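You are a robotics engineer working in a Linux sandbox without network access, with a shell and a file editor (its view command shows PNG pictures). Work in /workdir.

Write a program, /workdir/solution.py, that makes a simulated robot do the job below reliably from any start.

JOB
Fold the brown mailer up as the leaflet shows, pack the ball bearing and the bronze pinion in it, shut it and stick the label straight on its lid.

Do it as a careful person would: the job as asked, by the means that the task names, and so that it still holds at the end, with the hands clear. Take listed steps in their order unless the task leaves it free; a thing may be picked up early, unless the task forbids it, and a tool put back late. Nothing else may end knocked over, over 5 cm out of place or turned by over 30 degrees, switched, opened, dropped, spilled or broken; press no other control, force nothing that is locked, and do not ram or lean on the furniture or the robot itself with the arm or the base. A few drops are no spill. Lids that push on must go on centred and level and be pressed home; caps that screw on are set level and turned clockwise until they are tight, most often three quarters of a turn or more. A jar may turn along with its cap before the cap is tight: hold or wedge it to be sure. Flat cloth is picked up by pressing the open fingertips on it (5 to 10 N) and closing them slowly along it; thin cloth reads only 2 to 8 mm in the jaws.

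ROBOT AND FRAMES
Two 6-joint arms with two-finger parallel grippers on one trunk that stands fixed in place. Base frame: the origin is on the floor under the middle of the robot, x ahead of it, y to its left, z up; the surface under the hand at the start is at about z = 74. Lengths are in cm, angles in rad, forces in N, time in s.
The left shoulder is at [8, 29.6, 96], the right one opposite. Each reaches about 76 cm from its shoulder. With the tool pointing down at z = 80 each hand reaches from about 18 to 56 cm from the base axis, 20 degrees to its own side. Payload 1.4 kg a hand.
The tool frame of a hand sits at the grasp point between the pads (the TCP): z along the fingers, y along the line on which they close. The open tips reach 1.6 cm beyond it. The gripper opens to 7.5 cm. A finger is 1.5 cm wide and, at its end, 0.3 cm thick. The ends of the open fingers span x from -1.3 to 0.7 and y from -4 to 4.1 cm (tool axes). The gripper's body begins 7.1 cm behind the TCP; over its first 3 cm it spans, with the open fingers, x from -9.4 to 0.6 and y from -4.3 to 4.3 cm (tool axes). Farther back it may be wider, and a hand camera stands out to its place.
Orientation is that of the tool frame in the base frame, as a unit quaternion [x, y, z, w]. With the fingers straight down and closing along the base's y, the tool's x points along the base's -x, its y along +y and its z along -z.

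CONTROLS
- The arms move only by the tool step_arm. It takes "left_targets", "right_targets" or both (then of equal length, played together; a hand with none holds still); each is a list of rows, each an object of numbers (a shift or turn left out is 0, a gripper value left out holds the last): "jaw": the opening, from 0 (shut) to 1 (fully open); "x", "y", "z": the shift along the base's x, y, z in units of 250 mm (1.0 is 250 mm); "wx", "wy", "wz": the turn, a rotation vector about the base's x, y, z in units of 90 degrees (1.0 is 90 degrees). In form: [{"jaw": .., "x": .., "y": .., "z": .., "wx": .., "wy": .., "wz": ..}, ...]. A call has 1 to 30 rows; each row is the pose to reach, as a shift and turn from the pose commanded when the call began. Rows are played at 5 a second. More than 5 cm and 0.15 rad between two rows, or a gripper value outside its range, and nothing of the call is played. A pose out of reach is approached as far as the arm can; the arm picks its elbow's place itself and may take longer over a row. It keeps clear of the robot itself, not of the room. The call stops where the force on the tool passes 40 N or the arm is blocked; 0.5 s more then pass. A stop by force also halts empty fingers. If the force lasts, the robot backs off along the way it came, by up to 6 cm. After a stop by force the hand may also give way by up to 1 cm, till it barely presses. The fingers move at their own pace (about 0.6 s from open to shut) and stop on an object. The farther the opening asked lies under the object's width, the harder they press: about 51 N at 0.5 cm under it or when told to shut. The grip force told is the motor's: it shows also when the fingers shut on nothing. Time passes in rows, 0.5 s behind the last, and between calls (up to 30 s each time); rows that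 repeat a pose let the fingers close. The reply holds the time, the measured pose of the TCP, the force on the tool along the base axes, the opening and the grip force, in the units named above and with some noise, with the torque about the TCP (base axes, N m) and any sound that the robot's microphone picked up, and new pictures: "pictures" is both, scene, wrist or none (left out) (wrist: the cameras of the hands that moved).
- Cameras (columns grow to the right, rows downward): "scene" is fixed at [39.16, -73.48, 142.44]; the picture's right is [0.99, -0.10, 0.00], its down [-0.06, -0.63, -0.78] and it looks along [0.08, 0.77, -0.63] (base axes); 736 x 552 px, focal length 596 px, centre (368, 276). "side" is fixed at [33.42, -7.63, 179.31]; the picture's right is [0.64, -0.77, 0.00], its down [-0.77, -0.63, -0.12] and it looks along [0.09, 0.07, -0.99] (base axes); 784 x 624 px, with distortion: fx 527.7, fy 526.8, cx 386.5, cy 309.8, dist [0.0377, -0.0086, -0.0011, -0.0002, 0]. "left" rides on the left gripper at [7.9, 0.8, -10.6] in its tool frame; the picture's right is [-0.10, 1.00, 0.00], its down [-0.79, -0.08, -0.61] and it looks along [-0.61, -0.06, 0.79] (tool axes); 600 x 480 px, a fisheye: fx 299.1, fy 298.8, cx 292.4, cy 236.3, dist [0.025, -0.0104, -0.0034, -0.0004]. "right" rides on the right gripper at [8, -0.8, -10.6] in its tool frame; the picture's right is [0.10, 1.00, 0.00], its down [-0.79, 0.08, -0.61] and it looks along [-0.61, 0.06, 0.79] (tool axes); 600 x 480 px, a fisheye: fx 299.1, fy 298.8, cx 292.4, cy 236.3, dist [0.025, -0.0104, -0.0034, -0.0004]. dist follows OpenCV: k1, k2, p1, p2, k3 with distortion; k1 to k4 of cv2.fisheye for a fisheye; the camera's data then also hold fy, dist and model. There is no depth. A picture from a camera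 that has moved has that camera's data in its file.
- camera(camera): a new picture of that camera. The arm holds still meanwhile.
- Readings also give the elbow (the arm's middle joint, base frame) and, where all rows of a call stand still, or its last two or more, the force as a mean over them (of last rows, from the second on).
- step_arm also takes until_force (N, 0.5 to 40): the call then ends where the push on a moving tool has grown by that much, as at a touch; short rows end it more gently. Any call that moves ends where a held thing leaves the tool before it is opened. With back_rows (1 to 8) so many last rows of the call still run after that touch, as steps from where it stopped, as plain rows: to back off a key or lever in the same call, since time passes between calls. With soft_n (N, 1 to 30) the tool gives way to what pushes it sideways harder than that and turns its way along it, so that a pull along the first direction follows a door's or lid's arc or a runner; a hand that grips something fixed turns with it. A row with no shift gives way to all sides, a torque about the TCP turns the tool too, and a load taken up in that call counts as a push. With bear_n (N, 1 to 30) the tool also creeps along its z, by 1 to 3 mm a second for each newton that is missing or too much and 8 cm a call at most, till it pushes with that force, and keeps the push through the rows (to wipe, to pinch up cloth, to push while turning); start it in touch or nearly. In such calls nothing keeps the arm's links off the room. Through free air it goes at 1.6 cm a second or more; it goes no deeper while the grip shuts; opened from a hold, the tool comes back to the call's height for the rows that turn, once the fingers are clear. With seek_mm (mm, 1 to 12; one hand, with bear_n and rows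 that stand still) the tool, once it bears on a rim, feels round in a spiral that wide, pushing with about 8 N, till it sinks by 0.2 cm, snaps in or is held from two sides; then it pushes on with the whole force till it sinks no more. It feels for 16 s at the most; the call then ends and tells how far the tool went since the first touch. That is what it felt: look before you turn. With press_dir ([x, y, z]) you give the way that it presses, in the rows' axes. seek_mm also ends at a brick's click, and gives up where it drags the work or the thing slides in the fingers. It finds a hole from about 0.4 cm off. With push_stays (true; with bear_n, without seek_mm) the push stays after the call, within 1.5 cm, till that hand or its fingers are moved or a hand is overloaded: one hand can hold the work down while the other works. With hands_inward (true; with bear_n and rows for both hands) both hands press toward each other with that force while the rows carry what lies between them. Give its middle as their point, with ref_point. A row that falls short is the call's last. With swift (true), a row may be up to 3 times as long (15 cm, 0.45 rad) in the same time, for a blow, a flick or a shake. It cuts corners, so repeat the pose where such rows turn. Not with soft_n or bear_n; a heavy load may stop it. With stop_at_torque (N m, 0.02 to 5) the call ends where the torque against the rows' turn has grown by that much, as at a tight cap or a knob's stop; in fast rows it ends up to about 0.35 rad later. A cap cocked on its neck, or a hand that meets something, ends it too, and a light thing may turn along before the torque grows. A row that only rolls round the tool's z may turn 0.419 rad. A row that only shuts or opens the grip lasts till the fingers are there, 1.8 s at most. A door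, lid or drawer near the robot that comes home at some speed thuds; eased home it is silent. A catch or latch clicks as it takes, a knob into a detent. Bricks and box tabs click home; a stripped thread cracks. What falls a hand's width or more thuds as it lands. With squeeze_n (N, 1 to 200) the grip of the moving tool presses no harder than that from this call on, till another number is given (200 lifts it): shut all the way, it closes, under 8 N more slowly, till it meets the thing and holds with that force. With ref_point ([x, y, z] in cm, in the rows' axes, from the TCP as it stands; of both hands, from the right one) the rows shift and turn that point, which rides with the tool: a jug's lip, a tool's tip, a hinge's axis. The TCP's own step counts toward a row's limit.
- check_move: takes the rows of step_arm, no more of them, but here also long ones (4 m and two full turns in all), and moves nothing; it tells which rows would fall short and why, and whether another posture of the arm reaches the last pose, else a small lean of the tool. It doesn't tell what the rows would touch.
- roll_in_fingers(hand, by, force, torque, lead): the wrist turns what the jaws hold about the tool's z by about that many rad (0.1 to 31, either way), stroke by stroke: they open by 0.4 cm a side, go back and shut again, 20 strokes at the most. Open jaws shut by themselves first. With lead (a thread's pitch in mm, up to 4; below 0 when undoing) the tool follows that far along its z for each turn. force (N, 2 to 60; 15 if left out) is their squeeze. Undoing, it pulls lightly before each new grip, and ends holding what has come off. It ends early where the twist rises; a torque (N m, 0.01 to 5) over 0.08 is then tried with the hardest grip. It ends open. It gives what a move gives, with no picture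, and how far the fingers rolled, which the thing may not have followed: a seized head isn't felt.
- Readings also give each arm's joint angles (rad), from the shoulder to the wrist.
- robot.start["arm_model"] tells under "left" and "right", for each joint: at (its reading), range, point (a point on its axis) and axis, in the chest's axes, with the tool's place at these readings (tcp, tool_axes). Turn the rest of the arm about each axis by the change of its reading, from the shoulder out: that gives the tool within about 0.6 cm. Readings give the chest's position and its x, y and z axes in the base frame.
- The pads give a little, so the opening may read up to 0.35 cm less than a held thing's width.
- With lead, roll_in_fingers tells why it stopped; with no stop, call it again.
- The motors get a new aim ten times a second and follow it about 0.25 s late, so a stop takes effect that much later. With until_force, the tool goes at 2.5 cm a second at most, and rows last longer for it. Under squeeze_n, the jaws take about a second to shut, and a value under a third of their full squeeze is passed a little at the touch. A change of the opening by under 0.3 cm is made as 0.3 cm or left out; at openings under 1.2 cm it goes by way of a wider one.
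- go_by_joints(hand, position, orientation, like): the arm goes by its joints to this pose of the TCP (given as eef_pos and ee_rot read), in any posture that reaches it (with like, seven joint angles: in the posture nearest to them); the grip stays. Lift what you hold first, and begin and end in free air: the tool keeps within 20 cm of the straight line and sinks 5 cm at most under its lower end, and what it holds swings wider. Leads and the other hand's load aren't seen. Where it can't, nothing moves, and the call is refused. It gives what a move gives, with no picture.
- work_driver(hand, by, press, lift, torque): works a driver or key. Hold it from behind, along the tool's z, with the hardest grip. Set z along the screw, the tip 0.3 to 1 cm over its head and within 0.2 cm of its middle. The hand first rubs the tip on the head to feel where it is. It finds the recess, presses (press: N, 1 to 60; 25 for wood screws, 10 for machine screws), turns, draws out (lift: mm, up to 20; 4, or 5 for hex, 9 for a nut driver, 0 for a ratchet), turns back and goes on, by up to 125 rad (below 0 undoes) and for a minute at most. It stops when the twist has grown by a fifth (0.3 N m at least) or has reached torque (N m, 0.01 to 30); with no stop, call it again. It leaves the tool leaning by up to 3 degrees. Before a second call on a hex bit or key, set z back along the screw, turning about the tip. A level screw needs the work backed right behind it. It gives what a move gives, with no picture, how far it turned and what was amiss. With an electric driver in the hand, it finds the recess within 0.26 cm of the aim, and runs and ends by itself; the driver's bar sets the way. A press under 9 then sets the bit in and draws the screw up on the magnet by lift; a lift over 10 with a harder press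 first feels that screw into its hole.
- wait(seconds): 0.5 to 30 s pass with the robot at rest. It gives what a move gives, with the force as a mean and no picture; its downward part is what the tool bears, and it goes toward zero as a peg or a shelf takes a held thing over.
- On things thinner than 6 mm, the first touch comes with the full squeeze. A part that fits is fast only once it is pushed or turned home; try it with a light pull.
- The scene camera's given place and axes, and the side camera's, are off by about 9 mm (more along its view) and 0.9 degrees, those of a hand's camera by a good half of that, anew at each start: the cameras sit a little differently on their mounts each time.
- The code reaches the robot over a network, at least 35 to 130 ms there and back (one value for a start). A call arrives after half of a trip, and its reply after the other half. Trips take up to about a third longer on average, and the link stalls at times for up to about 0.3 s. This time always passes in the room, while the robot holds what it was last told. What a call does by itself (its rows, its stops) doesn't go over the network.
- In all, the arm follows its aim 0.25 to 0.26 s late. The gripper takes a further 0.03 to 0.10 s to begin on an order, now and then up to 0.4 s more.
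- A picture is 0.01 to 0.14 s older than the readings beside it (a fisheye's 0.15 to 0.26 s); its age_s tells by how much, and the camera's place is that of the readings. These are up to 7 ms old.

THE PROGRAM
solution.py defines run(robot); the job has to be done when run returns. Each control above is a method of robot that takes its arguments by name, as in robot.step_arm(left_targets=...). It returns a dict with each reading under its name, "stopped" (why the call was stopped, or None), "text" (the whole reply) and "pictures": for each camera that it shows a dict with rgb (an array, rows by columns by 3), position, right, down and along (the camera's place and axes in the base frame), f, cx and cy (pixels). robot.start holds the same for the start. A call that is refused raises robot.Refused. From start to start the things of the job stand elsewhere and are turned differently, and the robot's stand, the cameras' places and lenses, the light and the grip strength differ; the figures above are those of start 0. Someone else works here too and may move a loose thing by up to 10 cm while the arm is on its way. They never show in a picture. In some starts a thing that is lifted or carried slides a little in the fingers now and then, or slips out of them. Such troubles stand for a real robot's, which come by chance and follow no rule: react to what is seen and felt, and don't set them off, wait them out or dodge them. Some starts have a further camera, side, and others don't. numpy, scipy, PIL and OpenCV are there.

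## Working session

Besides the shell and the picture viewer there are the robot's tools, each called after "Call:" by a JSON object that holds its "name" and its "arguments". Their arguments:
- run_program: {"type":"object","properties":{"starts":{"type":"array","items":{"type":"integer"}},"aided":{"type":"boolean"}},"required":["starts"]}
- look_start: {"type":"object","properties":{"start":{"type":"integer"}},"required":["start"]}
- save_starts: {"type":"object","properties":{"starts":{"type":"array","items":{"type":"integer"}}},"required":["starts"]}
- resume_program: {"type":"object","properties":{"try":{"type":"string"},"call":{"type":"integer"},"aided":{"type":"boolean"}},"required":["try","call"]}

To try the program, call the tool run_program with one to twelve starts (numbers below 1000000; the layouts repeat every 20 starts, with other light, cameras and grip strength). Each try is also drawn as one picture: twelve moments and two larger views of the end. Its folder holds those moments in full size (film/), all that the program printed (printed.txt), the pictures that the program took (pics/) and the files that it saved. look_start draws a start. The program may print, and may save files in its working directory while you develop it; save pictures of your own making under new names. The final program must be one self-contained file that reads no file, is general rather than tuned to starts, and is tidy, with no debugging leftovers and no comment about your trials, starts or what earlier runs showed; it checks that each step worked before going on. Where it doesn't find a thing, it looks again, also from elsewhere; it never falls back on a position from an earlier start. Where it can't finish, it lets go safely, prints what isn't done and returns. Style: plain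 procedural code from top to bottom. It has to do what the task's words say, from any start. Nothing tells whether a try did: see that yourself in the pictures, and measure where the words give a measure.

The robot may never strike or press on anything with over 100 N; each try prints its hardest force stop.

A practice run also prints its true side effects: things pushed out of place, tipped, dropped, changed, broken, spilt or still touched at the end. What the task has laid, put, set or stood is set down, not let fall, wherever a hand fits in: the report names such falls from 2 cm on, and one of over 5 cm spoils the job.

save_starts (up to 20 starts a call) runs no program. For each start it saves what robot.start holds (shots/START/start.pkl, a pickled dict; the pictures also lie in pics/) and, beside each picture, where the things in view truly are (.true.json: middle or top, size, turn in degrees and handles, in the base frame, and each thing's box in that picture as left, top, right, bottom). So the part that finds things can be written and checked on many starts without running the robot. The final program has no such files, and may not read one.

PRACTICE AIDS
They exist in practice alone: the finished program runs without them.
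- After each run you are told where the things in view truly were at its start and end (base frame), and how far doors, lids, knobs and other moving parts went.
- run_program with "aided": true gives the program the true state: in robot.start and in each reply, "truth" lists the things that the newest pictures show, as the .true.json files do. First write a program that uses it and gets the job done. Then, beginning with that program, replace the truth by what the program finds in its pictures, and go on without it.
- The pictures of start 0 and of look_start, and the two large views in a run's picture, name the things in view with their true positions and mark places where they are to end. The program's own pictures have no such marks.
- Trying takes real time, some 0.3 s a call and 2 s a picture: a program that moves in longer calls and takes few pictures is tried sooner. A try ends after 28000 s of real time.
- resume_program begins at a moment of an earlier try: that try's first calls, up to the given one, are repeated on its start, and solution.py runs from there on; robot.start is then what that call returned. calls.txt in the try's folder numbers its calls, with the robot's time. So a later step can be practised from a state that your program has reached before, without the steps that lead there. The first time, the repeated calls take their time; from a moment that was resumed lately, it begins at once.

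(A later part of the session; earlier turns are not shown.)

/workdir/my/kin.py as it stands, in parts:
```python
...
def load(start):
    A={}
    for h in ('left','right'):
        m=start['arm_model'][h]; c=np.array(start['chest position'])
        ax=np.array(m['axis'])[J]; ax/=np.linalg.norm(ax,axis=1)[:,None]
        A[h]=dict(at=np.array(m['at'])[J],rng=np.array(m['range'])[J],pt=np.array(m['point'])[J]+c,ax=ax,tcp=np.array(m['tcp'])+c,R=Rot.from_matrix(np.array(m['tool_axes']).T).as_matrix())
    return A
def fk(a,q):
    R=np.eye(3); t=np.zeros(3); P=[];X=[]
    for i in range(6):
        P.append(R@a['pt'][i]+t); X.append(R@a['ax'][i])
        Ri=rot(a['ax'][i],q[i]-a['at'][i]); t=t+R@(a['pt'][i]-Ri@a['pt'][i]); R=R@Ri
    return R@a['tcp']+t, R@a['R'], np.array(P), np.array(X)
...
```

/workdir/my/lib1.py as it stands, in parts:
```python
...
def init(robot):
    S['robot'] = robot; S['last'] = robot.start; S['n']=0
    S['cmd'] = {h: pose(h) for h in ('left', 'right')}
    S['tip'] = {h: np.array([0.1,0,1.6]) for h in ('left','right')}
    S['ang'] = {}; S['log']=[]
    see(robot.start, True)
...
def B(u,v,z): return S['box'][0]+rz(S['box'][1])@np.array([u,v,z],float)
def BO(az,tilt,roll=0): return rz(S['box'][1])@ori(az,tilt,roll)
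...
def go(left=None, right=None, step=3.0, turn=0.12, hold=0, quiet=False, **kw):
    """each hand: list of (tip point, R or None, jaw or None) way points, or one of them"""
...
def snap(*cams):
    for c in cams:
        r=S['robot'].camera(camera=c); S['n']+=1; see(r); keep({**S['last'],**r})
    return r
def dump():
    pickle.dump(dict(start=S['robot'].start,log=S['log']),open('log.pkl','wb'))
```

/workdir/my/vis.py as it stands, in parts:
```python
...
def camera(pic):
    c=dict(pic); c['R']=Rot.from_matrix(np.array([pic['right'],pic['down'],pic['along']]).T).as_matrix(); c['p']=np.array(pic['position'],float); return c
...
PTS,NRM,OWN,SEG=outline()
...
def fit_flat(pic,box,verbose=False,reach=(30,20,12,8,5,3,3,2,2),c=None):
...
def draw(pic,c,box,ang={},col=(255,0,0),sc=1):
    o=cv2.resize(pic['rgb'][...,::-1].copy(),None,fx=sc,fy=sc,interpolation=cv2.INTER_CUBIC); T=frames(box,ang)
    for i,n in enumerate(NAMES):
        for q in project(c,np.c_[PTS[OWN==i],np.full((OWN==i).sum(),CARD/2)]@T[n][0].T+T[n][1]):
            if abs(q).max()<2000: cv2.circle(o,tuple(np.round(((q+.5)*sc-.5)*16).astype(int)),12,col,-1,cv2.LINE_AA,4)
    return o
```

Call:
{"name": "run_program", "arguments": {"starts": [2], "aided": true}}

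```text
start 2: the program ran to its end; ended at 86 s after 41 calls; force stops 0; side effects: none; picture: runs/007_start2/film.png
truly, at the start (base frame, cm): brown mailer middle [43.0, -0.7, 74.1], turned -83.0 degrees; ball bearing middle [45.4, 35.4, 76.0], turned -93.0 degrees; brown mailer inside top [43.4, -0.7, 74.3], turned -83.0 degrees; bronze pinion middle [55.4, 35.0, 76.0], turned -93.0 degrees; label middle [47.3, -33.3, 81.5], turned -70.0 degrees; brown mailer right front ear middle [35.6, -13.3, 74.1], turned to -0.0 degrees (shut 90.0, open 0.0); brown mailer front wall middle [34.1, -1.8, 74.1], turned to 0.0 degrees (shut 90.0, open 0.0); brown mailer right outer wall middle [44.4, -13.0, 74.1], turned to -0.0 degrees (shut 90.0, open 0.0); brown mailer right wall top middle [44.8, -16.4, 74.1], turned to 0.0 degrees (shut 90.0, open 0.0); brown mailer right inner wall middle [45.2, -19.7, 74.1], turned to 0.0 degrees (shut 90.0, open 0.0); brown mailer left front ear middle [32.9, 9.8, 74.1], turned to -0.0 degrees (shut 90.0, open 0.0); brown mailer right back ear middle [53.1, -11.2, 74.1], turned to 0.0 degrees (shut 90.0, open 0.0); brown mailer back wall middle [51.9, 0.3, 74.1], turned to -0.0 degrees (shut 90.0, open 0.0); brown mailer left outer wall middle [41.5, 11.6, 74.1], turned to -0.0 degrees (shut 90.0, open 0.0); label feeder middle [51.5, -31.7, 77.7], turned -70.0 degrees; brown mailer left wall top middle [41.1, 15.0, 74.1], turned to 0.0 degrees (shut 90.0, open 0.0)
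truly, at the end (base frame, cm): brown mailer middle [43.0, -0.7, 74.1], turned -83.0 degrees; ball bearing middle [45.4, 35.4, 76.0], turned -93.0 degrees; brown mailer inside top [43.4, -0.7, 74.3], turned -83.0 degrees; bronze pinion middle [55.4, 35.0, 76.0], turned -93.0 degrees; label middle [47.3, -33.3, 81.5], turned -70.0 degrees; label feeder middle [51.5, -31.7, 77.7], turned -70.0 degrees; brown mailer right inner wall middle [45.2, -19.7, 74.1], turned to 0.0 degrees (shut 90.0, open 0.0); brown mailer left inner wall middle [40.7, 18.3, 74.1], turned to 0.0 degrees (shut 90.0, open 0.0); brown mailer right wall top middle [44.8, -16.4, 74.1], turned to 0.0 degrees (shut 90.0, open 0.0); brown mailer left wall top middle [41.1, 15.0, 74.1], turned to 0.0 degrees (shut 90.0, open 0.0); brown mailer right front ear middle [35.6, -13.3, 74.1], turned to -0.0 degrees (shut 90.0, open 0.0); brown mailer left front ear middle [32.9, 9.8, 74.1], turned to -0.0 degrees (shut 90.0, open 0.0); brown mailer right outer wall middle [44.4, -13.0, 74.1], turned to -0.0 degrees (shut 90.0, open 0.0); brown mailer left outer wall middle [41.5, 11.6, 74.1], turned to -0.0 degrees (shut 90.0, open 0.0); parts board middle [50.4, 35.2, 74.6], turned -93.0 degrees; brown mailer right back ear middle [53.1, -11.2, 74.1], turned to 0.0 degrees (shut 90.0, open 0.0)
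truly, parts that move: brown mailer right front ear turns from 90 (shut) to 0 (open) degrees: -0 at the start, -0 to -0 on the way, -0 at the end; brown mailer front wall turns from 90 (shut) to 0 (open) degrees: 0 at the start, 0 to 0 on the way, 0 at the end; brown mailer right outer wall turns from 90 (shut) to 0 (open) degrees: -0 at the start, -0 to -0 on the way, -0 at the end; brown mailer right wall top turns from 90 (shut) to 0 (open) degrees: 0 at the start, 0 to 0 on the way, 0 at the end; brown mailer right inner wall turns from 90 (shut) to 0 (open) degrees: 0 at the start, 0 to 0 on the way, 0 at the end; brown mailer left front ear turns from 90 (shut) to 0 (open) degrees: -0 at the start, -0 to -0 on the way, -0 at the end; brown mailer right back ear turns from 90 (shut) to 0 (open) degrees: 0 at the start, 0 to 0 on the way, 0 at the end; brown mailer back wall turns from 90 (shut) to 0 (open) degrees: -0 at the start, -0 to -0 on the way, -0 at the end
11 r want [-0. -8.  5.] got [-0.19 -4.67  4.11] dR [ -4.    2.6 -12.9] F [1.2, 0.1, -0.7] w 7.5 right hand out of reach, approached as far as the arm can: row 4 (row 4: joint 6 at its end (1 is at the shoulder); short by 1.9 cm and 0.122 rad)
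12 r want [  0. -14.   5.] got [-0.19 -4.68  4.11] dR [ -4.5   1.8 -32.9] F [1.6, 1.9, -1.3] w 7.5 right hand out of reach, approached as far as the arm can: row 1 (row 1: joint 6 at its end (1 is at the shoulder); short by 1.9 cm and 0.122 rad)
13 r want [ -6. -10.   5.] got [-0.35 -4.7   4.11] dR [ 10.6  -0.5 -32.9] F [2.4, 0.7, -0.4] w 7.5 right hand out of reach, approached as far as the arm can: row 1 (row 1: joint 6 at its end (1 is at the shoulder); short by 1.2 cm and 0.105 rad)
18 r want [18.  0. 10.] got [16.66 -2.16 10.38] dR [-0.4 -1.3 -2.9] F [-5.0, -3.1, 0.8] w 7.5 right hand out of reach, approached as far as the arm can: row 4 (row 4: the arm is stretched; short by 2.7 cm and 0.052 rad)
32 l want [-0. 14.  5.] got [-0.17  8.1   4.52] dR [ 0.8  0.6 20.3] F [1.4, -1.5, -1.3] w 7.5 left hand out of reach, approached as far as the arm can: row 1 (row 1: joint 6 at its end (1 is at the shoulder); short by 1.9 cm and 0.105 rad)
33 l want [-6. 10.  5.] got [-0.2   8.    4.62] dR [-13.8  -4.   19.7] F [1.6, -1.3, -1.2] w 7.5 left hand out of reach, approached as far as the arm can: row 1 (row 1: joint 6 at its end (1 is at the shoulder); short by 1.4 cm and 0.105 rad)
38 l want [18.  0. 10.] got [17.54  1.05 10.09] dR [ 0.6 -0.2  1.5] F [-5.0, 1.4, 0.9] w 7.5 left hand out of reach, approached as far as the arm can: row 4 (row 4: the arm is stretched; short by 0.9 cm and 0.017 rad)
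```

```bash
cd /workdir/my; cat > t2.py <<'EOF'
from vis import *
import sys,glob
run=sorted(glob.glob('../runs/%s*'%sys.argv[1]))[0]
D=pickle.load(open(run+'/log.pkl','rb')); out=[]; rec=[]
for r in D['log']:
    m=[t for t in r['truth'] if t['name']=='brown mailer']
    if m: box=(*m[0]['centre'][:2],m[0]['yaw']+90)
    for h in ('left','right'):
        if h in r['pictures']:
            pic=r['pictures'][h]; c0=camera(pic); c,info=fit_flat(pic,box,reach=(40,30,30,20,20,12,8,5,3,3,2,2))
            p=np.array(r[h+'_eef_pos']); R=Rot.from_quat(r[h+'_ee_rot']).as_matrix()
            dR=c['R']@c0['R'].T; tip=p+R@[0,0,1.6]; true=c['p']+dR@(tip-c0['p'])
            print(h[0],info['n'],'%.2f'%info['rms'],'tip',tip,'err',true-tip,'rot',np.degrees(Rot.from_matrix(dR).as_rotvec()).round(1),'tool',np.degrees(R.T@Rot.from_matrix(dR).as_rotvec()).round(1))
            out.append(draw(pic,c,box)[::-1,::-1]); rec.append((h,r[h+'_joint angles'],p,R,c0['p'],c0['R'],c['p'],c['R'],info))
pickle.dump(rec,open('rec_%s.pkl'%sys.argv[1],'wb'))
k=[int(a) for a in sys.argv[2].split(',')]
cv2.imwrite('a.png',np.hstack([out[i] for i in k]))
EOF
rm -f a.png; python3 t2.py 007 1,9,21
```

```text
r 260 0.27 tip [43.88 -8.7  92.19] err [-0.32 -0.37 -1.  ] rot [-1.6  0.8 -1.5] tool [1.4 1.4 1.2]
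r 236 0.30 tip [46.39 -0.43 84.72] err [-0.17 -0.58 -1.05] rot [-1.8  0.9 -1.7] tool [1.2 1.9 1.3]
r 213 0.29 tip [43.45 -0.56 78.69] err [-0.13 -0.74 -1.17] rot [-1.7  1.  -1.6] tool [1.1 2.  1.3]
r 167 0.22 tip [43.19 -0.56 78.29] err [-0.09 -0.26 -1.19] rot [-1.5  1.  -1.1] tool [1.8 0.7 0.8]
r 190 0.28 tip [42.89 -0.74 77.39] err [ 0.25  0.15 -1.17] rot [-1.5  1.2 -1.5] tool [ 1.9 -1.   1.2]
r 175 0.19 tip [42.88 -0.95 77.61] err [ 0.15 -0.33 -1.27] rot [-1.2  1.4 -1.4] tool [1.7 0.8 1.3]
r 208 0.28 tip [43.06 -0.71 78.34] err [-0.15 -0.72 -1.15] rot [-1.7  1.  -1.6] tool [1.1 1.9 1.3]
r 195 0.19 tip [42.88 -0.8  77.51] err [ 0.11 -1.14 -1.23] rot [-2.   1.2 -1.5] tool [-0.8  2.4  1.2]
r 147 0.23 tip [42.88 -0.76 77.48] err [ 0.56 -1.26 -1.26] rot [-1.9  1.2 -1.2] tool [-2.2  1.   0.8]
r 154 0.27 tip [43.29 -5.32 78.11] err [ 0.53 -0.67 -1.43] rot [-1.9  2.  -1.3] tool [-2.5  0.1  1.7]
r 154 0.25 tip [43.29 -5.33 78.11] err [ 0.53 -0.67 -1.43] rot [-1.9  2.  -1.3] tool [-2.5  0.1  1.7]
r 151 0.25 tip [43.14 -5.37 78.11] err [ 0.59 -0.69 -1.39] rot [-2.   2.1 -1.3] tool [-2.7  0.2  1.7]
r 230 0.36 tip [ 38.35 -11.26  79.73] err [-0.35 -0.57 -0.78] rot [-2.   0.6 -1.3] tool [1.1 2.  1.1]
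r 262 0.33 tip [35.67 -4.65 79.62] err [-0.04 -0.64 -0.93] rot [-2.   0.1 -1.4] tool [2.1 0.4 1.1]
r 188 0.28 tip [47.14 -2.98 82.84] err [-0.18  0.03 -1.1 ] rot [-1.7  0.6 -1.5] tool [2.1 0.8 0.7]
r 166 0.37 tip [56.05 -7.13 82.96] err [-0.31  0.1  -1.21] rot [-1.4  1.4 -1.6] tool [1.3 1.9 1. ]
r 156 0.21 tip [59.87 -0.76 84.43] err [-0.35 -1.07 -2.13] rot [-1.   2.5 -1.3] tool [0.2 2.7 1.4]
r 196 0.28 tip [47.    5.79 82.73] err [ 0.13 -0.85 -1.18] rot [-1.8  1.4 -1. ] tool [0.3 2.2 1. ]
r 259 0.26 tip [43.68 -8.44 90.7 ] err [-0.42 -0.24 -1.04] rot [-1.7  0.9 -1.2] tool [1.3 1.6 0.9]
l 254 0.23 tip [42.09  7.32 92.3 ] err [ 0.22  0.03 -0.43] rot [ 2.4  0.9 -0.3] tool [-1.9  1.4  0.8]
l 226 0.29 tip [46.34 -0.22 84.92] err [ 0.25  0.15 -0.52] rot [2.8 0.9 0.1] tool [-1.8  2.3  0.8]
l 206 0.33 tip [43.46 -0.91 78.88] err [ 0.28  0.23 -0.51] rot [ 2.7  0.7 -0.1] tool [-1.7  2.1  0.9]
l 165 0.22 tip [42.87 -0.65 77.46] err [ 0.45  0.29 -0.67] rot [ 2.2  0.6 -0.7] tool [-2.   0.4  1.3]
l 183 0.30 tip [42.86 -0.61 77.51] err [ 0.69  0.37 -0.8 ] rot [ 2.3  0.3 -0.1] tool [-1.5 -1.4  1. ]
l 166 0.23 tip [43.03 -0.52 78.14] err [ 0.67  0.41 -0.65] rot [ 2.2  0.6 -0.1] tool [-2.   0.4  1. ]
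l 206 0.32 tip [43.1  -0.69 78.21] err [ 0.28  0.24 -0.56] rot [ 2.7  0.8 -0. ] tool [-1.6  2.1  0.8]
l 175 0.15 tip [43.03 -0.77 77.99] err [ 0.08  0.44 -0.62] rot [ 3.2  0.7 -0. ] tool [0.2 3.1 1. ]
l 129 0.22 tip [42.89 -0.56 77.49] err [ 0.09  0.98 -0.88] rot [3.4 0.3 0.4] tool [2.1 2.5 1.2]
l 168 0.17 tip [41.87  7.22 78.55] err [-0.05  0.4  -1.21] rot [2.9 0.6 0.5] tool [2.9 0.9 0.2]
l 167 0.19 tip [41.75  7.27 78.52] err [-0.06  0.4  -1.23] rot [3.  0.6 0.5] tool [2.9 0.9 0.2]
l 169 0.18 tip [41.74  7.17 78.62] err [-0.06  0.38 -1.19] rot [2.9 0.6 0.5] tool [2.9 0.9 0.2]
l 181 0.26 tip [35.83  8.54 79.52] err [ 0.09 -0.05 -0.38] rot [ 2.7  0.7 -0.6] tool [-1.8  2.   1. ]
l 249 0.31 tip [34.82  1.51 79.58] err [ 0.66  0.32 -0.47] rot [ 2.3  0.3 -0.5] tool [-2.2  0.   0.9]
l 178 0.28 tip [46.16  2.79 82.54] err [ 0.41 -0.18 -0.44] rot [ 2.7  0.9 -0.2] tool [-2.4  0.6  1.4]
l 158 0.33 tip [53.99  8.76 82.88] err [ 0.05 -0.26 -0.53] rot [ 2.4  1.3 -0.2] tool [-1.7  1.8  1.2]
l 143 0.29 tip [60.36  2.45 84.14] err [ 0.08  0.68 -1.06] rot [1.6 1.2 0. ] tool [-0.9  1.7  0.5]
l 193 0.27 tip [48.66 -6.19 83.29] err [ 0.29  0.5  -0.73] rot [ 2.6  1.  -0.6] tool [-0.7  2.5  1.1]
l 252 0.27 tip [42.32  6.57 91.7 ] err [ 0.11 -0.18 -0.49] rot [ 2.4  1.  -0.7] tool [-1.8  1.5  1.2]
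```

View /workdir/my/a.png

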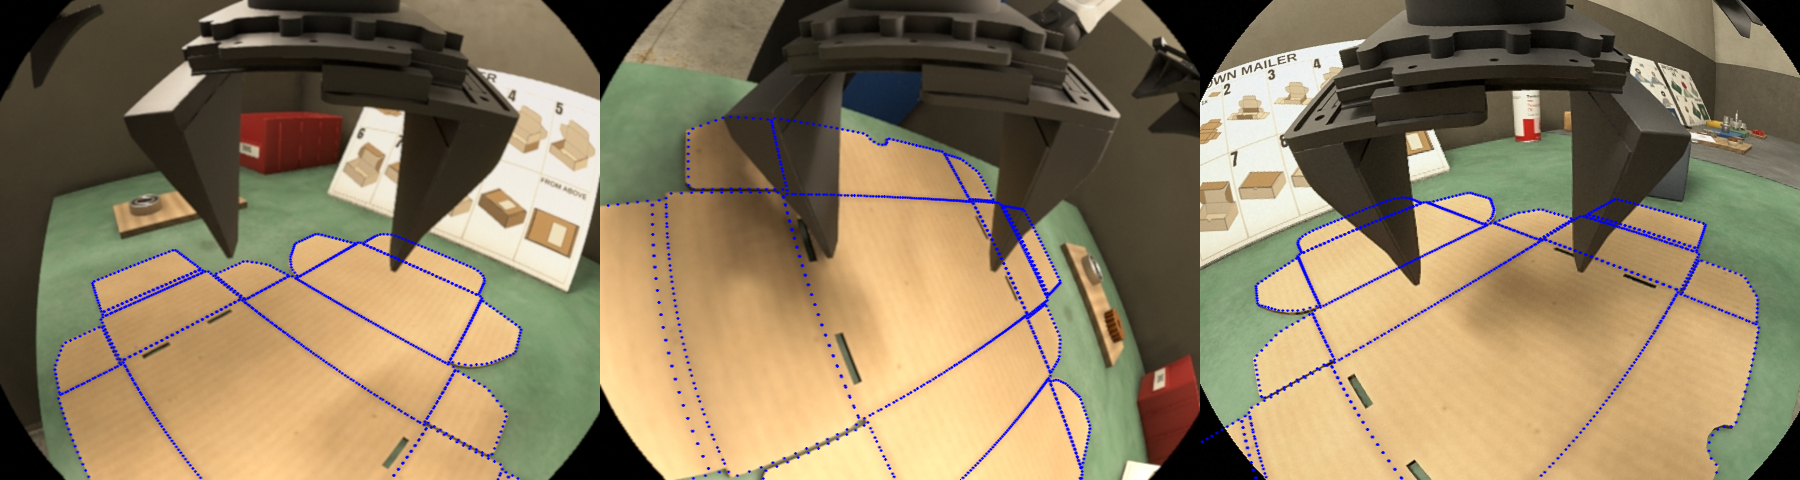

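```bash
cd /workdir/my; cat > t3.py <<'EOF'
from vis import *
import sys
from scipy.optimize import least_squares
rec=pickle.load(open('rec_007.pkl','rb'))
acc={}
for r in rec:
    I=r[-1]
    for k,cm,w in zip(I['k'],I['cm'],I['w']):
        if abs(w)>8: acc.setdefault((NAMES[OWN[k]],SEG[k]),[]).append((cm,*PTS[k]))
print('; '.join(f"{n}{s} {np.mean(v,0)[1:].round(0)} {np.median(np.array(v)[:,0]):.2f}" for (n,s),v in sorted(acc.items()) if abs(np.median(np.array(v)[:,0]))>.04))
A=load(pickle.load(open('../shots/2/start.pkl','rb')))
def torque(a,q):
    p,R,P,X=fk(a,q); g=np.array([0,0,-1.])
    ms=[(1.4,(P[1]+P[2])/2,1),(1.0,(P[2]+P[3])/2,2),(.45,P[3]*.3+P[4]*.7,3),(.4,P[5],4),(.75,p+R@[-4.0,0,-10],5)]
    return np.array([sum(m*9.81*X[j]@np.cross(c-P[j],g)/100 for m,c,k in ms if k>=j) for j in range(6)])
for h in ('left','right'):
    rr=[r for r in rec if r[0]==h]; a=A[h]
    qs=[np.array(r[1])[J] for r in rr]; taus=[torque(a,q) for q in qs]
    if h=='left': print(np.min(taus,0),np.max(taus,0))
    print('fk check',np.abs([fk(a,q)[0]-r[2] for q,r in zip(qs,rr)]).max(0))
    for use in ((1,0,0),(1,1,0),(1,1,1)):
        def f(x,raw=False):
            o=[]
            for q,tau,r in zip(qs,taus,rr):
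                p,R,P,X=fk(a,q); dq=np.radians(x[:6]+use[1]*x[12:18]*tau+use[2]*x[18:24]*np.tanh(tau/.05))
                w=X.T@dq+R@np.radians(x[9:12]); tip=r[2]+r[3]@[0,0,1.6]
                dc=np.cross(X,r[4]-P).T@dq+R@x[6:9]
                dR=r[7]@r[5].T; wm=Rot.from_matrix(dR).as_rotvec()
                e=r[6]-r[4]-dc; ew=wm-w
                o.append(np.r_[e+np.cross(ew,tip-r[4]),np.degrees(ew)])
            o=np.array(o)
            return o if raw else np.r_[(o/[.08,.08,.08,.15,.15,.15]).ravel(),x/np.r_[[1.]*6,[.3]*3,[.4]*3,[.3,.3,.3,1,1,1],[.4]*6]]
        x=least_squares(f,np.zeros(24),loss='soft_l1').x
        print(h,use,'rms',f(x,True).std(0),'off',x[:6],'mount',x[6:12],'comp',x[12:18],'back',x[18:])
EOF
python3 t3.py
```

```text
B1 [12. -9.] -0.06; F0 [-11.   0.] -0.10; F8 [-11.  -0.] -0.10; LID1 [23.  0.] 0.10; lbe1 [ 8. 14.] 0.14; lbe2 [11. 13.] 0.04; lfe2 [-8. 14.] 0.05; lo0 [-6. 15.] 0.05; lo2 [ 6. 15.] 0.05; lw0 [13.  9.] 0.16; lw1 [14. 11.] 0.16; lw2 [16. 12.] 0.08; rbe2 [  8. -14.] 0.12; rfe1 [ -8. -14.] 0.06; ri1 [  0. -22.] -0.04; ro0 [  6. -15.] 0.05; ro1 [  3. -15.] -0.05; ro2 [ -6. -15.] 0.06; rw2 [ 16. -12.] 0.09; rw3 [ 14. -11.] 0.11; rw4 [13. -9.] 0.14; tuck1 [27.  8.] 0.05; tuck2 [28.  7.] 0.04
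[ 0.    7.13  3.5   0.29 -0.16 -0.02] [ 0.   14.19  6.02  1.12  0.18  0.02]
fk check [0.08 0.08 0.1 ]
left (1, 0, 0) rms [0.12 0.28 0.07 0.23 0.13 0.21] off [ 0.04  1.46 -1.61  2.08  1.78 -0.68] mount [-0.37 -0.24  0.1   0.45  0.29  0.17] comp [0. 0. 0. 0. 0. 0.] back [0. 0. 0. 0. 0. 0.]
left (1, 1, 0) rms [0.11 0.26 0.06 0.24 0.13 0.2 ] off [-0.    0.65 -0.82  2.11  1.79 -0.73] mount [-0.3  -0.26  0.2   0.48  0.38  0.18] comp [ 0.    0.06 -0.16  0.15 -1.25 -0.11] back [0. 0. 0. 0. 0. 0.]
left (1, 1, 1) rms [0.11 0.27 0.06 0.25 0.13 0.19] off [-0.01  0.61 -0.83  1.97  1.75 -0.73] mount [-0.31 -0.27  0.2   0.5   0.36  0.18] comp [ 0.    0.06 -0.14  0.15  0.03 -0.03] back [ 0.    0.08 -0.11  0.15 -0.21 -0.06]
fk check [0.07 0.08 0.06]
right (1, 0, 0) rms [0.09 0.27 0.16 0.15 0.33 0.23] off [-0.22  1.61 -1.47  1.84  1.41  0.78] mount [ 0.39  0.15  0.36 -0.23 -0.25  0.04] comp [0. 0. 0. 0. 0. 0.] back [0. 0. 0. 0. 0. 0.]
right (1, 1, 0) rms [0.1  0.26 0.13 0.17 0.25 0.21] off [-0.29  0.37 -0.41  1.72  1.49  0.72] mount [ 0.45  0.18  0.53 -0.29 -0.15  0.02] comp [ 0.    0.09 -0.2   0.41 -1.73 -0.  ] back [0. 0. 0. 0. 0. 0.]
right (1, 1, 1) rms [0.1  0.26 0.13 0.17 0.25 0.21] off [-0.29  0.32 -0.37  1.58  1.48  0.71] mount [ 0.45  0.18  0.53 -0.29 -0.15  0.02] comp [ 0.    0.09 -0.2   0.41 -1.2  -0.  ] back [ 0.    0.05 -0.06  0.14 -0.07  0.01]
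```

```bash
cd /workdir/my; cat > t4.py <<'EOF'
from vis import *
from scipy.optimize import least_squares
rec=pickle.load(open('rec_007.pkl','rb'))
A=load(pickle.load(open('../shots/2/start.pkl','rb')))
mounts={'left':np.array([-.3,-.26,.2,.48,.38,.18]),'right':np.array([.45,.18,.5,-.29,-.15,.02])}
def torque(a,q):
    p,R,P,X=fk(a,q); g=np.array([0,0,-1.])
    ms=[(1.4,(P[1]+P[2])/2,1),(1.0,(P[2]+P[3])/2,2),(.45,P[3]*.3+P[4]*.7,3),(.4,P[5],4),(.75,p+R@[-4.0,0,-10],5)]
    return np.array([sum(m*9.81*X[j]@np.cross(c-P[j],g)/100 for m,c,k in ms if k>=j) for j in range(6)])
for h in ('left','right'):
    rr=[r for r in rec if r[0]==h]; a=A[h]; n=len(rr)
    qs=[np.array(r[1])[J] for r in rr]; taus=[torque(a,q) for q in qs]
    def f(x,raw=False):
        o=[]; D=x[12:].reshape(n,6)
        for q,tau,r,d in zip(qs,taus,rr,D):
            p,R,P,X=fk(a,q); dq=np.radians(x[:6]+d)
            w=X.T@dq+R@np.radians(x[9:12]); tip=r[2]+r[3]@[0,0,1.6]
            dc=np.cross(X,r[4]-P).T@dq+R@x[6:9]
            ew=Rot.from_matrix(r[7]@r[5].T).as_rotvec()-w
            o.append(np.r_[r[6]-r[4]-dc+np.cross(ew,tip-r[4]),np.degrees(ew)])
        o=np.array(o)
        return np.r_[(o/[.04,.04,.04,.1,.1,.1]).ravel(),x[:12]/np.r_[[2.]*6,[.3]*3,[.4]*3],x[12:]/.4]
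    x=least_squares(f,np.zeros(12+6*n)).x; D=x[12:].reshape(n,6)+x[:6]
    print(h,'mount',x[6:12])
    for i in range(n): print(D[i],'dq',np.degrees(qs[i]-qs[i-1]).round(0),'tau',taus[i][1:],'q1',qs[i][0])
EOF
python3 t4.py
```

```text
left mount [-0.32 -0.29 -0.1   0.4   0.31  0.14]
[ 0.23  1.8  -1.65  1.75  1.88 -0.35] dq [-1. -2.  1.  1. -0.  0.] tau [ 9.9   5.71  0.52 -0.04 -0.  ] q1 0.562
[ 0.03  2.04 -2.36  2.36  1.99 -0.52] dq [  5.  10.   2. -24.  -2. -14.] tau [11.31  5.84  0.81 -0.02  0.  ] q1 0.649
[-0.09  1.84 -2.08  2.2   1.81 -0.75] dq [  3.   1.  13. -14.   1.   2.] tau [10.97  5.38  0.81 -0.02  0.  ] q1 0.698
[-0.01  1.85 -1.8   1.82  1.58 -1.08] dq [-3. -0.  5. -3. -1. 41.] tau [10.66  5.11  0.78  0.   -0.01] q1 0.637
[ 0.13  1.89 -1.98  1.98  1.74 -0.76] dq [ -2.  -6.  22. -26.  -1.  43.] tau [ 9.24  4.44  1.05  0.02 -0.02] q1 0.604
[-0.35  1.84 -1.81  1.82  1.39 -1.04] dq [  2.   0.  -7.   6.   1. -43.] tau [ 9.7   4.9   1.06  0.   -0.01] q1 0.634
[-0.13  1.89 -2.06  2.13  1.76 -0.68] dq [  4.   7. -19.  22.   1. -41.] tau [10.91  5.3   0.8  -0.02 -0.  ] q1 0.698
[-0.3   1.93 -2.12  2.28  1.65 -0.93] dq [  4.   0.   2.  -1.   2. -41.] tau [10.83  5.2   0.79 -0.06  0.01] q1 0.775
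[-0.69  1.58 -1.44  1.96  1.44 -1.31] dq [  4.  -5.  20. -24.   4. -43.] tau [ 9.58  4.54  1.01 -0.1   0.02] q1 0.838
[ 0.31  1.77 -1.86  2.08  1.86 -0.63] dq [-21. -11.  26. -20. -32. -40.] tau [7.16 3.51 1.12 0.18 0.02] q1 0.476
[ 0.31  1.8  -1.86  2.08  1.87 -0.64] dq [ 0. -0.  0. -0.  0.  0.] tau [7.14 3.5  1.12 0.18 0.02] q1 0.476
[ 0.34  1.73 -1.86  2.1   1.85 -0.63] dq [-0. -0.  0.  0. -1. -1.] tau [7.13 3.52 1.12 0.18 0.02] q1 0.475
[ 0.47  1.89 -1.75  1.74  2.12 -0.39] dq [  9.   5. -35.  58.  26. 120.] tau [ 9.02  4.8   0.4  -0.02  0.  ] q1 0.632
[-0.17  1.86 -1.78  1.73  1.86 -0.67] dq [  7.   8. -13.  10.   7.  47.] tau [10.09  4.93  0.29 -0.07  0.  ] q1 0.761
[ 0.47  2.41 -2.89  2.54  2.03 -0.21] dq [ -6.   5. -14.  -2.   9.  -8.] tau [11.28  5.56  0.6  -0.16  0.  ] q1 0.649
[ 0.56  1.94 -2.25  2.21  1.98 -0.35] dq [-12.   0.   2. -14. -10. -31.] tau [11.55  5.82  0.92 -0.06  0.  ] q1 0.443
[-0.6   2.11 -2.    1.5   0.95 -0.81] dq [  2.  31. -61.  30.  -3.  -6.] tau [14.19  6.02  0.92 -0.03  0.  ] q1 0.482
[-0.52  2.   -2.25  2.32  1.03 -1.47] dq [ 12. -22.  43. -21.  -5.  -8.] tau [12.67  6.01  0.9   0.01  0.  ] q1 0.7
[ 0.53  1.93 -1.76  1.78  1.86 -0.4 ] dq [ -7. -20.  12.  23.   6.  21.] tau [10.11  5.71  0.52 -0.04 -0.  ] q1 0.574
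right mount [ 0.28  0.22  0.61 -0.33 -0.3  -0.06]
[-0.06  1.17 -1.09  1.78  1.61  1.14] dq [-0. -2.  0. -0.  1.  1.] tau [10.19  5.72  0.53 -0.   -0.  ] q1 0.511
[-0.21  1.04 -1.3   2.2   1.77  0.99] dq [  6.   8.   7. -25.  -5. -12.] tau [11.22  5.81  0.81  0.04  0.  ] q1 0.62
[-0.44  1.07 -1.09  2.12  1.54  0.77] dq [  2.   0.  15. -15.   0.   1.] tau [10.72  5.29  0.81  0.04  0.  ] q1 0.653
[-0.32  1.23 -1.16  1.99  1.12  0.42] dq [-4.  0.  2. -1. -2. 41.] tau [10.61  5.18  0.79  0.07 -0.01] q1 0.581
[-0.04  1.26 -1.25  2.06  1.19  0.84] dq [ -4.  -4.  20. -25.  -4.  43.] tau [ 9.4   4.46  1.01  0.11 -0.02] q1 0.515
[-0.7   1.3  -1.2   2.07  0.83  0.43] dq [  2.   0.  -6.   5.   1. -42.] tau [ 9.78  4.84  1.01  0.09 -0.01] q1 0.557
[-0.43  1.01 -1.02  2.07  1.54  0.83] dq [  6.   4. -15.  20.   5. -41.] tau [10.66  5.24  0.8   0.04 -0.  ] q1 0.653
[-0.65  1.23 -1.31  2.24  1.45  0.59] dq [  4.  -1.   5.  -3.   2. -41.] tau [10.36  5.04  0.78  0.    0.01] q1 0.723
[-0.94  0.79 -0.77  1.88  0.95  0.07] dq [  1.  -6.  21. -26.   0. -44.] tau [ 8.97  4.35  1.05 -0.    0.02] q1 0.749
[-0.44  1.12 -1.45  2.33  1.19  0.65] dq [-14.  -5.  11.  -7. -20. -24.] tau [7.95 3.91 1.05 0.18 0.02] q1 0.51
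[-0.44  1.11 -1.45  2.35  1.19  0.62] dq [0. 0. 0. 0. 0. 0.] tau [7.95 3.91 1.05 0.18 0.02] q1 0.51
[-0.49  1.09 -1.6   2.6   1.24  0.58] dq [ 0. -0.  0. -0.  0.  0.] tau [7.91 3.89 1.05 0.18 0.02] q1 0.51
[-0.    1.06 -1.19  1.91  1.98  1.04] dq [  2.   3. -28.  50.  21. 101.] tau [9.2  4.85 0.39 0.01 0.  ] q1 0.543
[-0.44  1.05 -0.91  1.79  1.66  0.86] dq [ 9.  4. -6.  4.  8. 48.] tau [ 9.7   4.9   0.34 -0.05  0.  ] q1 0.695
[ 0.38  1.47 -1.7   2.27  1.77  1.51] dq [ -4.   7. -18.  -3.   6.  -6.] tau [11.27  5.65  0.71 -0.11  0.  ] q1 0.62
[ 0.44  1.43 -1.86  2.4   1.9   1.4 ] dq [-11.   6.  -9.  -6. -12. -28.] tau [12.26  5.95  0.93  0.    0.  ] q1 0.431
[-0.91  1.77 -1.09  2.16  0.4   0.54] dq [  4.  25. -51.  25.  -2.  -3.] tau [14.2   6.05  0.94  0.02  0.  ] q1 0.494
[-0.77  1.41 -1.92  2.74  0.97  0.09] dq [ 11. -23.  47. -20.  -6. -10.] tau [12.39  5.9   0.84  0.07 -0.  ] q1 0.689
[ 0.16  1.28 -1.15  1.81  1.61  1.1 ] dq [-10. -16.   5.  24.   8.  17.] tau [10.42  5.66  0.47  0.   -0.  ] q1 0.515
```

```bash
cd /workdir
cat my/lib1.py > solution.py; cat >> solution.py <<'EOF'
def run(robot):
    init(robot)
    go(right=(B(0,-3,8),BO(55,30),0), left=(B(-13,4,10),BO(0,25,-90),0),quiet=True)
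    go(right=(B(0,-3,2),),left=(B(-13.2,3,2),),hold=2,quiet=True)
    go(right=(B(0,-3,-3.5),),left=(B(-13.2,3,-0.1),),step=1,hold=2)
    for u in (-11.5,-10.5): go(left=(B(u,3,-0.1),),hold=1,step=.5,pictures='wrist')
    for z in (1.5,2.5,3.5): go(left=(B(-10.5+z*.2,3,z),),hold=1,step=.5,pictures='wrist')
    for u,z in ((-8,3.5),(-6,4),(-4,4),(-2,3.5),(-10,6)): go(left=(B(u,3,z),),hold=1,step=.5,pictures='wrist')
    snap('scene')
    dump()
EOF
```

```text
(no output)
```

Call:
{"name": "run_program", "arguments": {"starts": [2], "aided": true}}

```text
start 2: the program ran to its end; ended at 24 s after 14 calls; force stops 0; side effects: none; picture: runs/008_start2/film.png
truly, at the start (base frame, cm): brown mailer middle [43.0, -0.7, 74.1], turned -83.0 degrees; ball bearing middle [45.4, 35.4, 76.0], turned -93.0 degrees; brown mailer inside top [43.4, -0.7, 74.3], turned -83.0 degrees; bronze pinion middle [55.4, 35.0, 76.0], turned -93.0 degrees; label middle [47.3, -33.3, 81.5], turned -70.0 degrees; brown mailer right front ear middle [35.6, -13.3, 74.1], turned to -0.0 degrees (shut 90.0, open 0.0); brown mailer front wall middle [34.1, -1.8, 74.1], turned to 0.0 degrees (shut 90.0, open 0.0); brown mailer right outer wall middle [44.4, -13.0, 74.1], turned to -0.0 degrees (shut 90.0, open 0.0); brown mailer right wall top middle [44.8, -16.4, 74.1], turned to 0.0 degrees (shut 90.0, open 0.0); brown mailer right inner wall middle [45.2, -19.7, 74.1], turned to 0.0 degrees (shut 90.0, open 0.0); brown mailer left front ear middle [32.9, 9.8, 74.1], turned to -0.0 degrees (shut 90.0, open 0.0); brown mailer right back ear middle [53.1, -11.2, 74.1], turned to 0.0 degrees (shut 90.0, open 0.0); brown mailer back wall middle [51.9, 0.3, 74.1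], turned to -0.0 degrees (shut 90.0, open 0.0); brown mailer left outer wall middle [41.5, 11.6, 74.1], turned to -0.0 degrees (shut 90.0, open 0.0); label feeder middle [51.5, -31.7, 77.7], turned -70.0 degrees; brown mailer left wall top middle [41.1, 15.0, 74.1], turned to 0.0 degrees (shut 90.0, open 0.0)
truly, at the end (base frame, cm): brown mailer middle [43.0, -0.7, 74.1], turned -83.0 degrees; ball bearing middle [45.4, 35.4, 76.0], turned -93.0 degrees; brown mailer inside top [43.4, -0.7, 74.3], turned -83.0 degrees; bronze pinion middle [55.4, 35.0, 76.0], turned -93.0 degrees; label middle [47.3, -33.3, 81.5], turned -70.0 degrees; brown mailer front wall middle [34.1, -1.8, 74.1], turned to 0.0 degrees (shut 90.0, open 0.0); brown mailer left front ear middle [32.9, 9.8, 74.1], turned to -0.0 degrees (shut 90.0, open 0.0); brown mailer right outer wall middle [44.4, -13.0, 74.1], turned to -0.0 degrees (shut 90.0, open 0.0); brown mailer right front ear middle [35.6, -13.3, 74.1], turned to -0.0 degrees (shut 90.0, open 0.0); brown mailer left outer wall middle [41.5, 11.6, 74.1], turned to -0.0 degrees (shut 90.0, open 0.0); brown mailer right wall top middle [44.8, -16.4, 74.1], turned to 0.0 degrees (shut 90.0, open 0.0); brown mailer back wall middle [51.9, 0.3, 74.1], turned to -0.0 degrees (shut 90.0, open 0.0); brown mailer right back ear middle [53.1, -11.2, 74.1], turned to 0.0 degrees (shut 90.0, open 0.0); brown mailer left wall top middle [41.1, 15.0, 74.1], turned to 0.0 degrees (shut 90.0, open 0.0); brown mailer right inner wall middle [45.2, -19.7, 74.1], turned to 0.0 degrees (shut 90.0, open 0.0); brown mailer left inner wall middle [40.7, 18.3, 74.1], turned to 0.0 degrees (shut 90.0, open 0.0)
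truly, parts that move: brown mailer right front ear turns from 90 (shut) to 0 (open) degrees: -0 at the start, -0 to -0 on the way, -0 at the end; brown mailer front wall turns from 90 (shut) to 0 (open) degrees: 0 at the start, 0 to 0 on the way, 0 at the end; brown mailer right outer wall turns from 90 (shut) to 0 (open) degrees: -0 at the start, -0 to -0 on the way, -0 at the end; brown mailer right wall top turns from 90 (shut) to 0 (open) degrees: 0 at the start, 0 to 0 on the way, 0 at the end; brown mailer right inner wall turns from 90 (shut) to 0 (open) degrees: 0 at the start, 0 to 0 on the way, 0 at the end; brown mailer left front ear turns from 90 (shut) to 0 (open) degrees: -0 at the start, -0 to -0 on the way, -0 at the end; brown mailer right back ear turns from 90 (shut) to 0 (open) degrees: 0 at the start, 0 to 0 on the way, 0 at the end; brown mailer back wall turns from 90 (shut) to 0 (open) degrees: -0 at the start, -0 to -0 on the way, -0 at the end
-12.53  11.47   9.78] dR [ 0.1 -0.2 -0.4] F [-0.7, 1.4, 0.0] w 0.0 left hand out of reach, approached as far as the arm can: row 4 (row 4: joint 6 at its end (1 is at the shoulder); short by 0.6 cm and 0.0 rad)
     TRUE box [43.0, -0.7, 74.1] yaw 7.0 tilt 0 
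5 l want [-10.5   3.   -0.1] got [-12.21  10.67   8.59] dR [-0.1  0.  -0.4] F [-1.0, 1.4, 0.6] w 0.0 left hand out of reach, approached as far as the arm can: row 4 (row 4: joint 6 at its end (1 is at the shoulder); short by 0.6 cm and 0.0 rad)
     TRUE box [43.0, -0.7, 74.1] yaw 7.0 tilt 0 
6 l want [-10.2   3.    1.5] got [-11.71   9.8    7.7 ] dR [-0.   0.3 -0.2] F [-0.8, 2.3, -1.0] w 0.0 left hand out of reach, approached as far as the arm can: row 4 (row 4: joint 6 at its end (1 is at the shoulder); short by 0.6 cm and 0.0 rad)
     TRUE box [43.0, -0.7, 74.1] yaw 7.0 tilt 0 
7 l want [-10.    3.    2.5] got [-11.38   8.79   6.81] dR [-0.1 -0.1 -0.7] F [-2.2, 1.1, 0.7] w 0.0 left hand out of reach, approached as far as the arm can: row 4 (row 4: joint 6 at its end (1 is at the shoulder); short by 0.6 cm and 0.0 rad)
     TRUE box [43.0, -0.7, 74.1] yaw 7.0 tilt 0 
8 l want [-9.8  3.   3.5] got [-10.76   7.67   6.12] dR [-0.2  0.1 -0.4] F [-1.4, 2.8, -0.1] w 0.0 left hand out of reach, approached as far as the arm can: row 4 (row 4: joint 6 at its end (1 is at the shoulder); short by 0.6 cm and 0.017 rad)
     TRUE box [43.0, -0.7, 74.1] yaw 7.0 tilt 0 
9 l want [-8.   3.   3.5] got [-8.23  3.88  4.  ] dR [-0.1 -0.1 -0.6] F [-0.5, 1.8, 0.5] w 0.0 left hand out of reach, approached as far as the arm can: row 12 (row 12: joint 6 at its end (1 is at the shoulder); short by 0.5 cm and 0.017 rad)
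     TRUE box [43.0, -0.7, 74.1] yaw 7.0 tilt 0 
10 l want [-6.  3.  4.] got [-5.99  2.56  4.16] dR [-0.8 -0.6 -0.3] F [-2.2, 1.4, 0.8] w 0.0
     TRUE box [43.0, -0.7, 74.1] yaw 7.0 tilt 0 
11 l want [-4.  3.  4.] got [-3.97  2.46  4.24] dR [-0.8 -0.6 -0.3] F [-1.8, 1.9, 0.5] w 0.0
     TRUE box [43.0, -0.7, 74.1] yaw 7.0 tilt 0 
12 l want [-2.   3.   3.5] got [-1.91  2.49  3.72] dR [-0.9 -0.5 -0.2] F [-2.5, -0.3, 0.9] w 0.0
     TRUE box [43.0, -0.7, 74.1] yaw 7.0 tilt 0 
13 l want [-10.   3.   6.] got [-7.61  2.38  5.2 ] dR [-0.9 -0.  -0.6] F [2.8, -1.0, -0.4] w 0.0 left hand out of reach, approached as far as the arm can: row 14 (row 14: joint 6 at its end (1 is at the shoulder); short by 0.6 cm and 0.0 rad)
     TRUE box [43.0, -0.7, 74.1] yaw 7.0 tilt 0 
     TRUE box [43.0, -0.7, 74.1] yaw 7.0 tilt 0
```

```bash
cd /workdir; my/mont.py last left 1:9 4 1.0 130,160,480,420
```

```text
/workdir/runs/008_start2 11
(520, 1400, 3)
```

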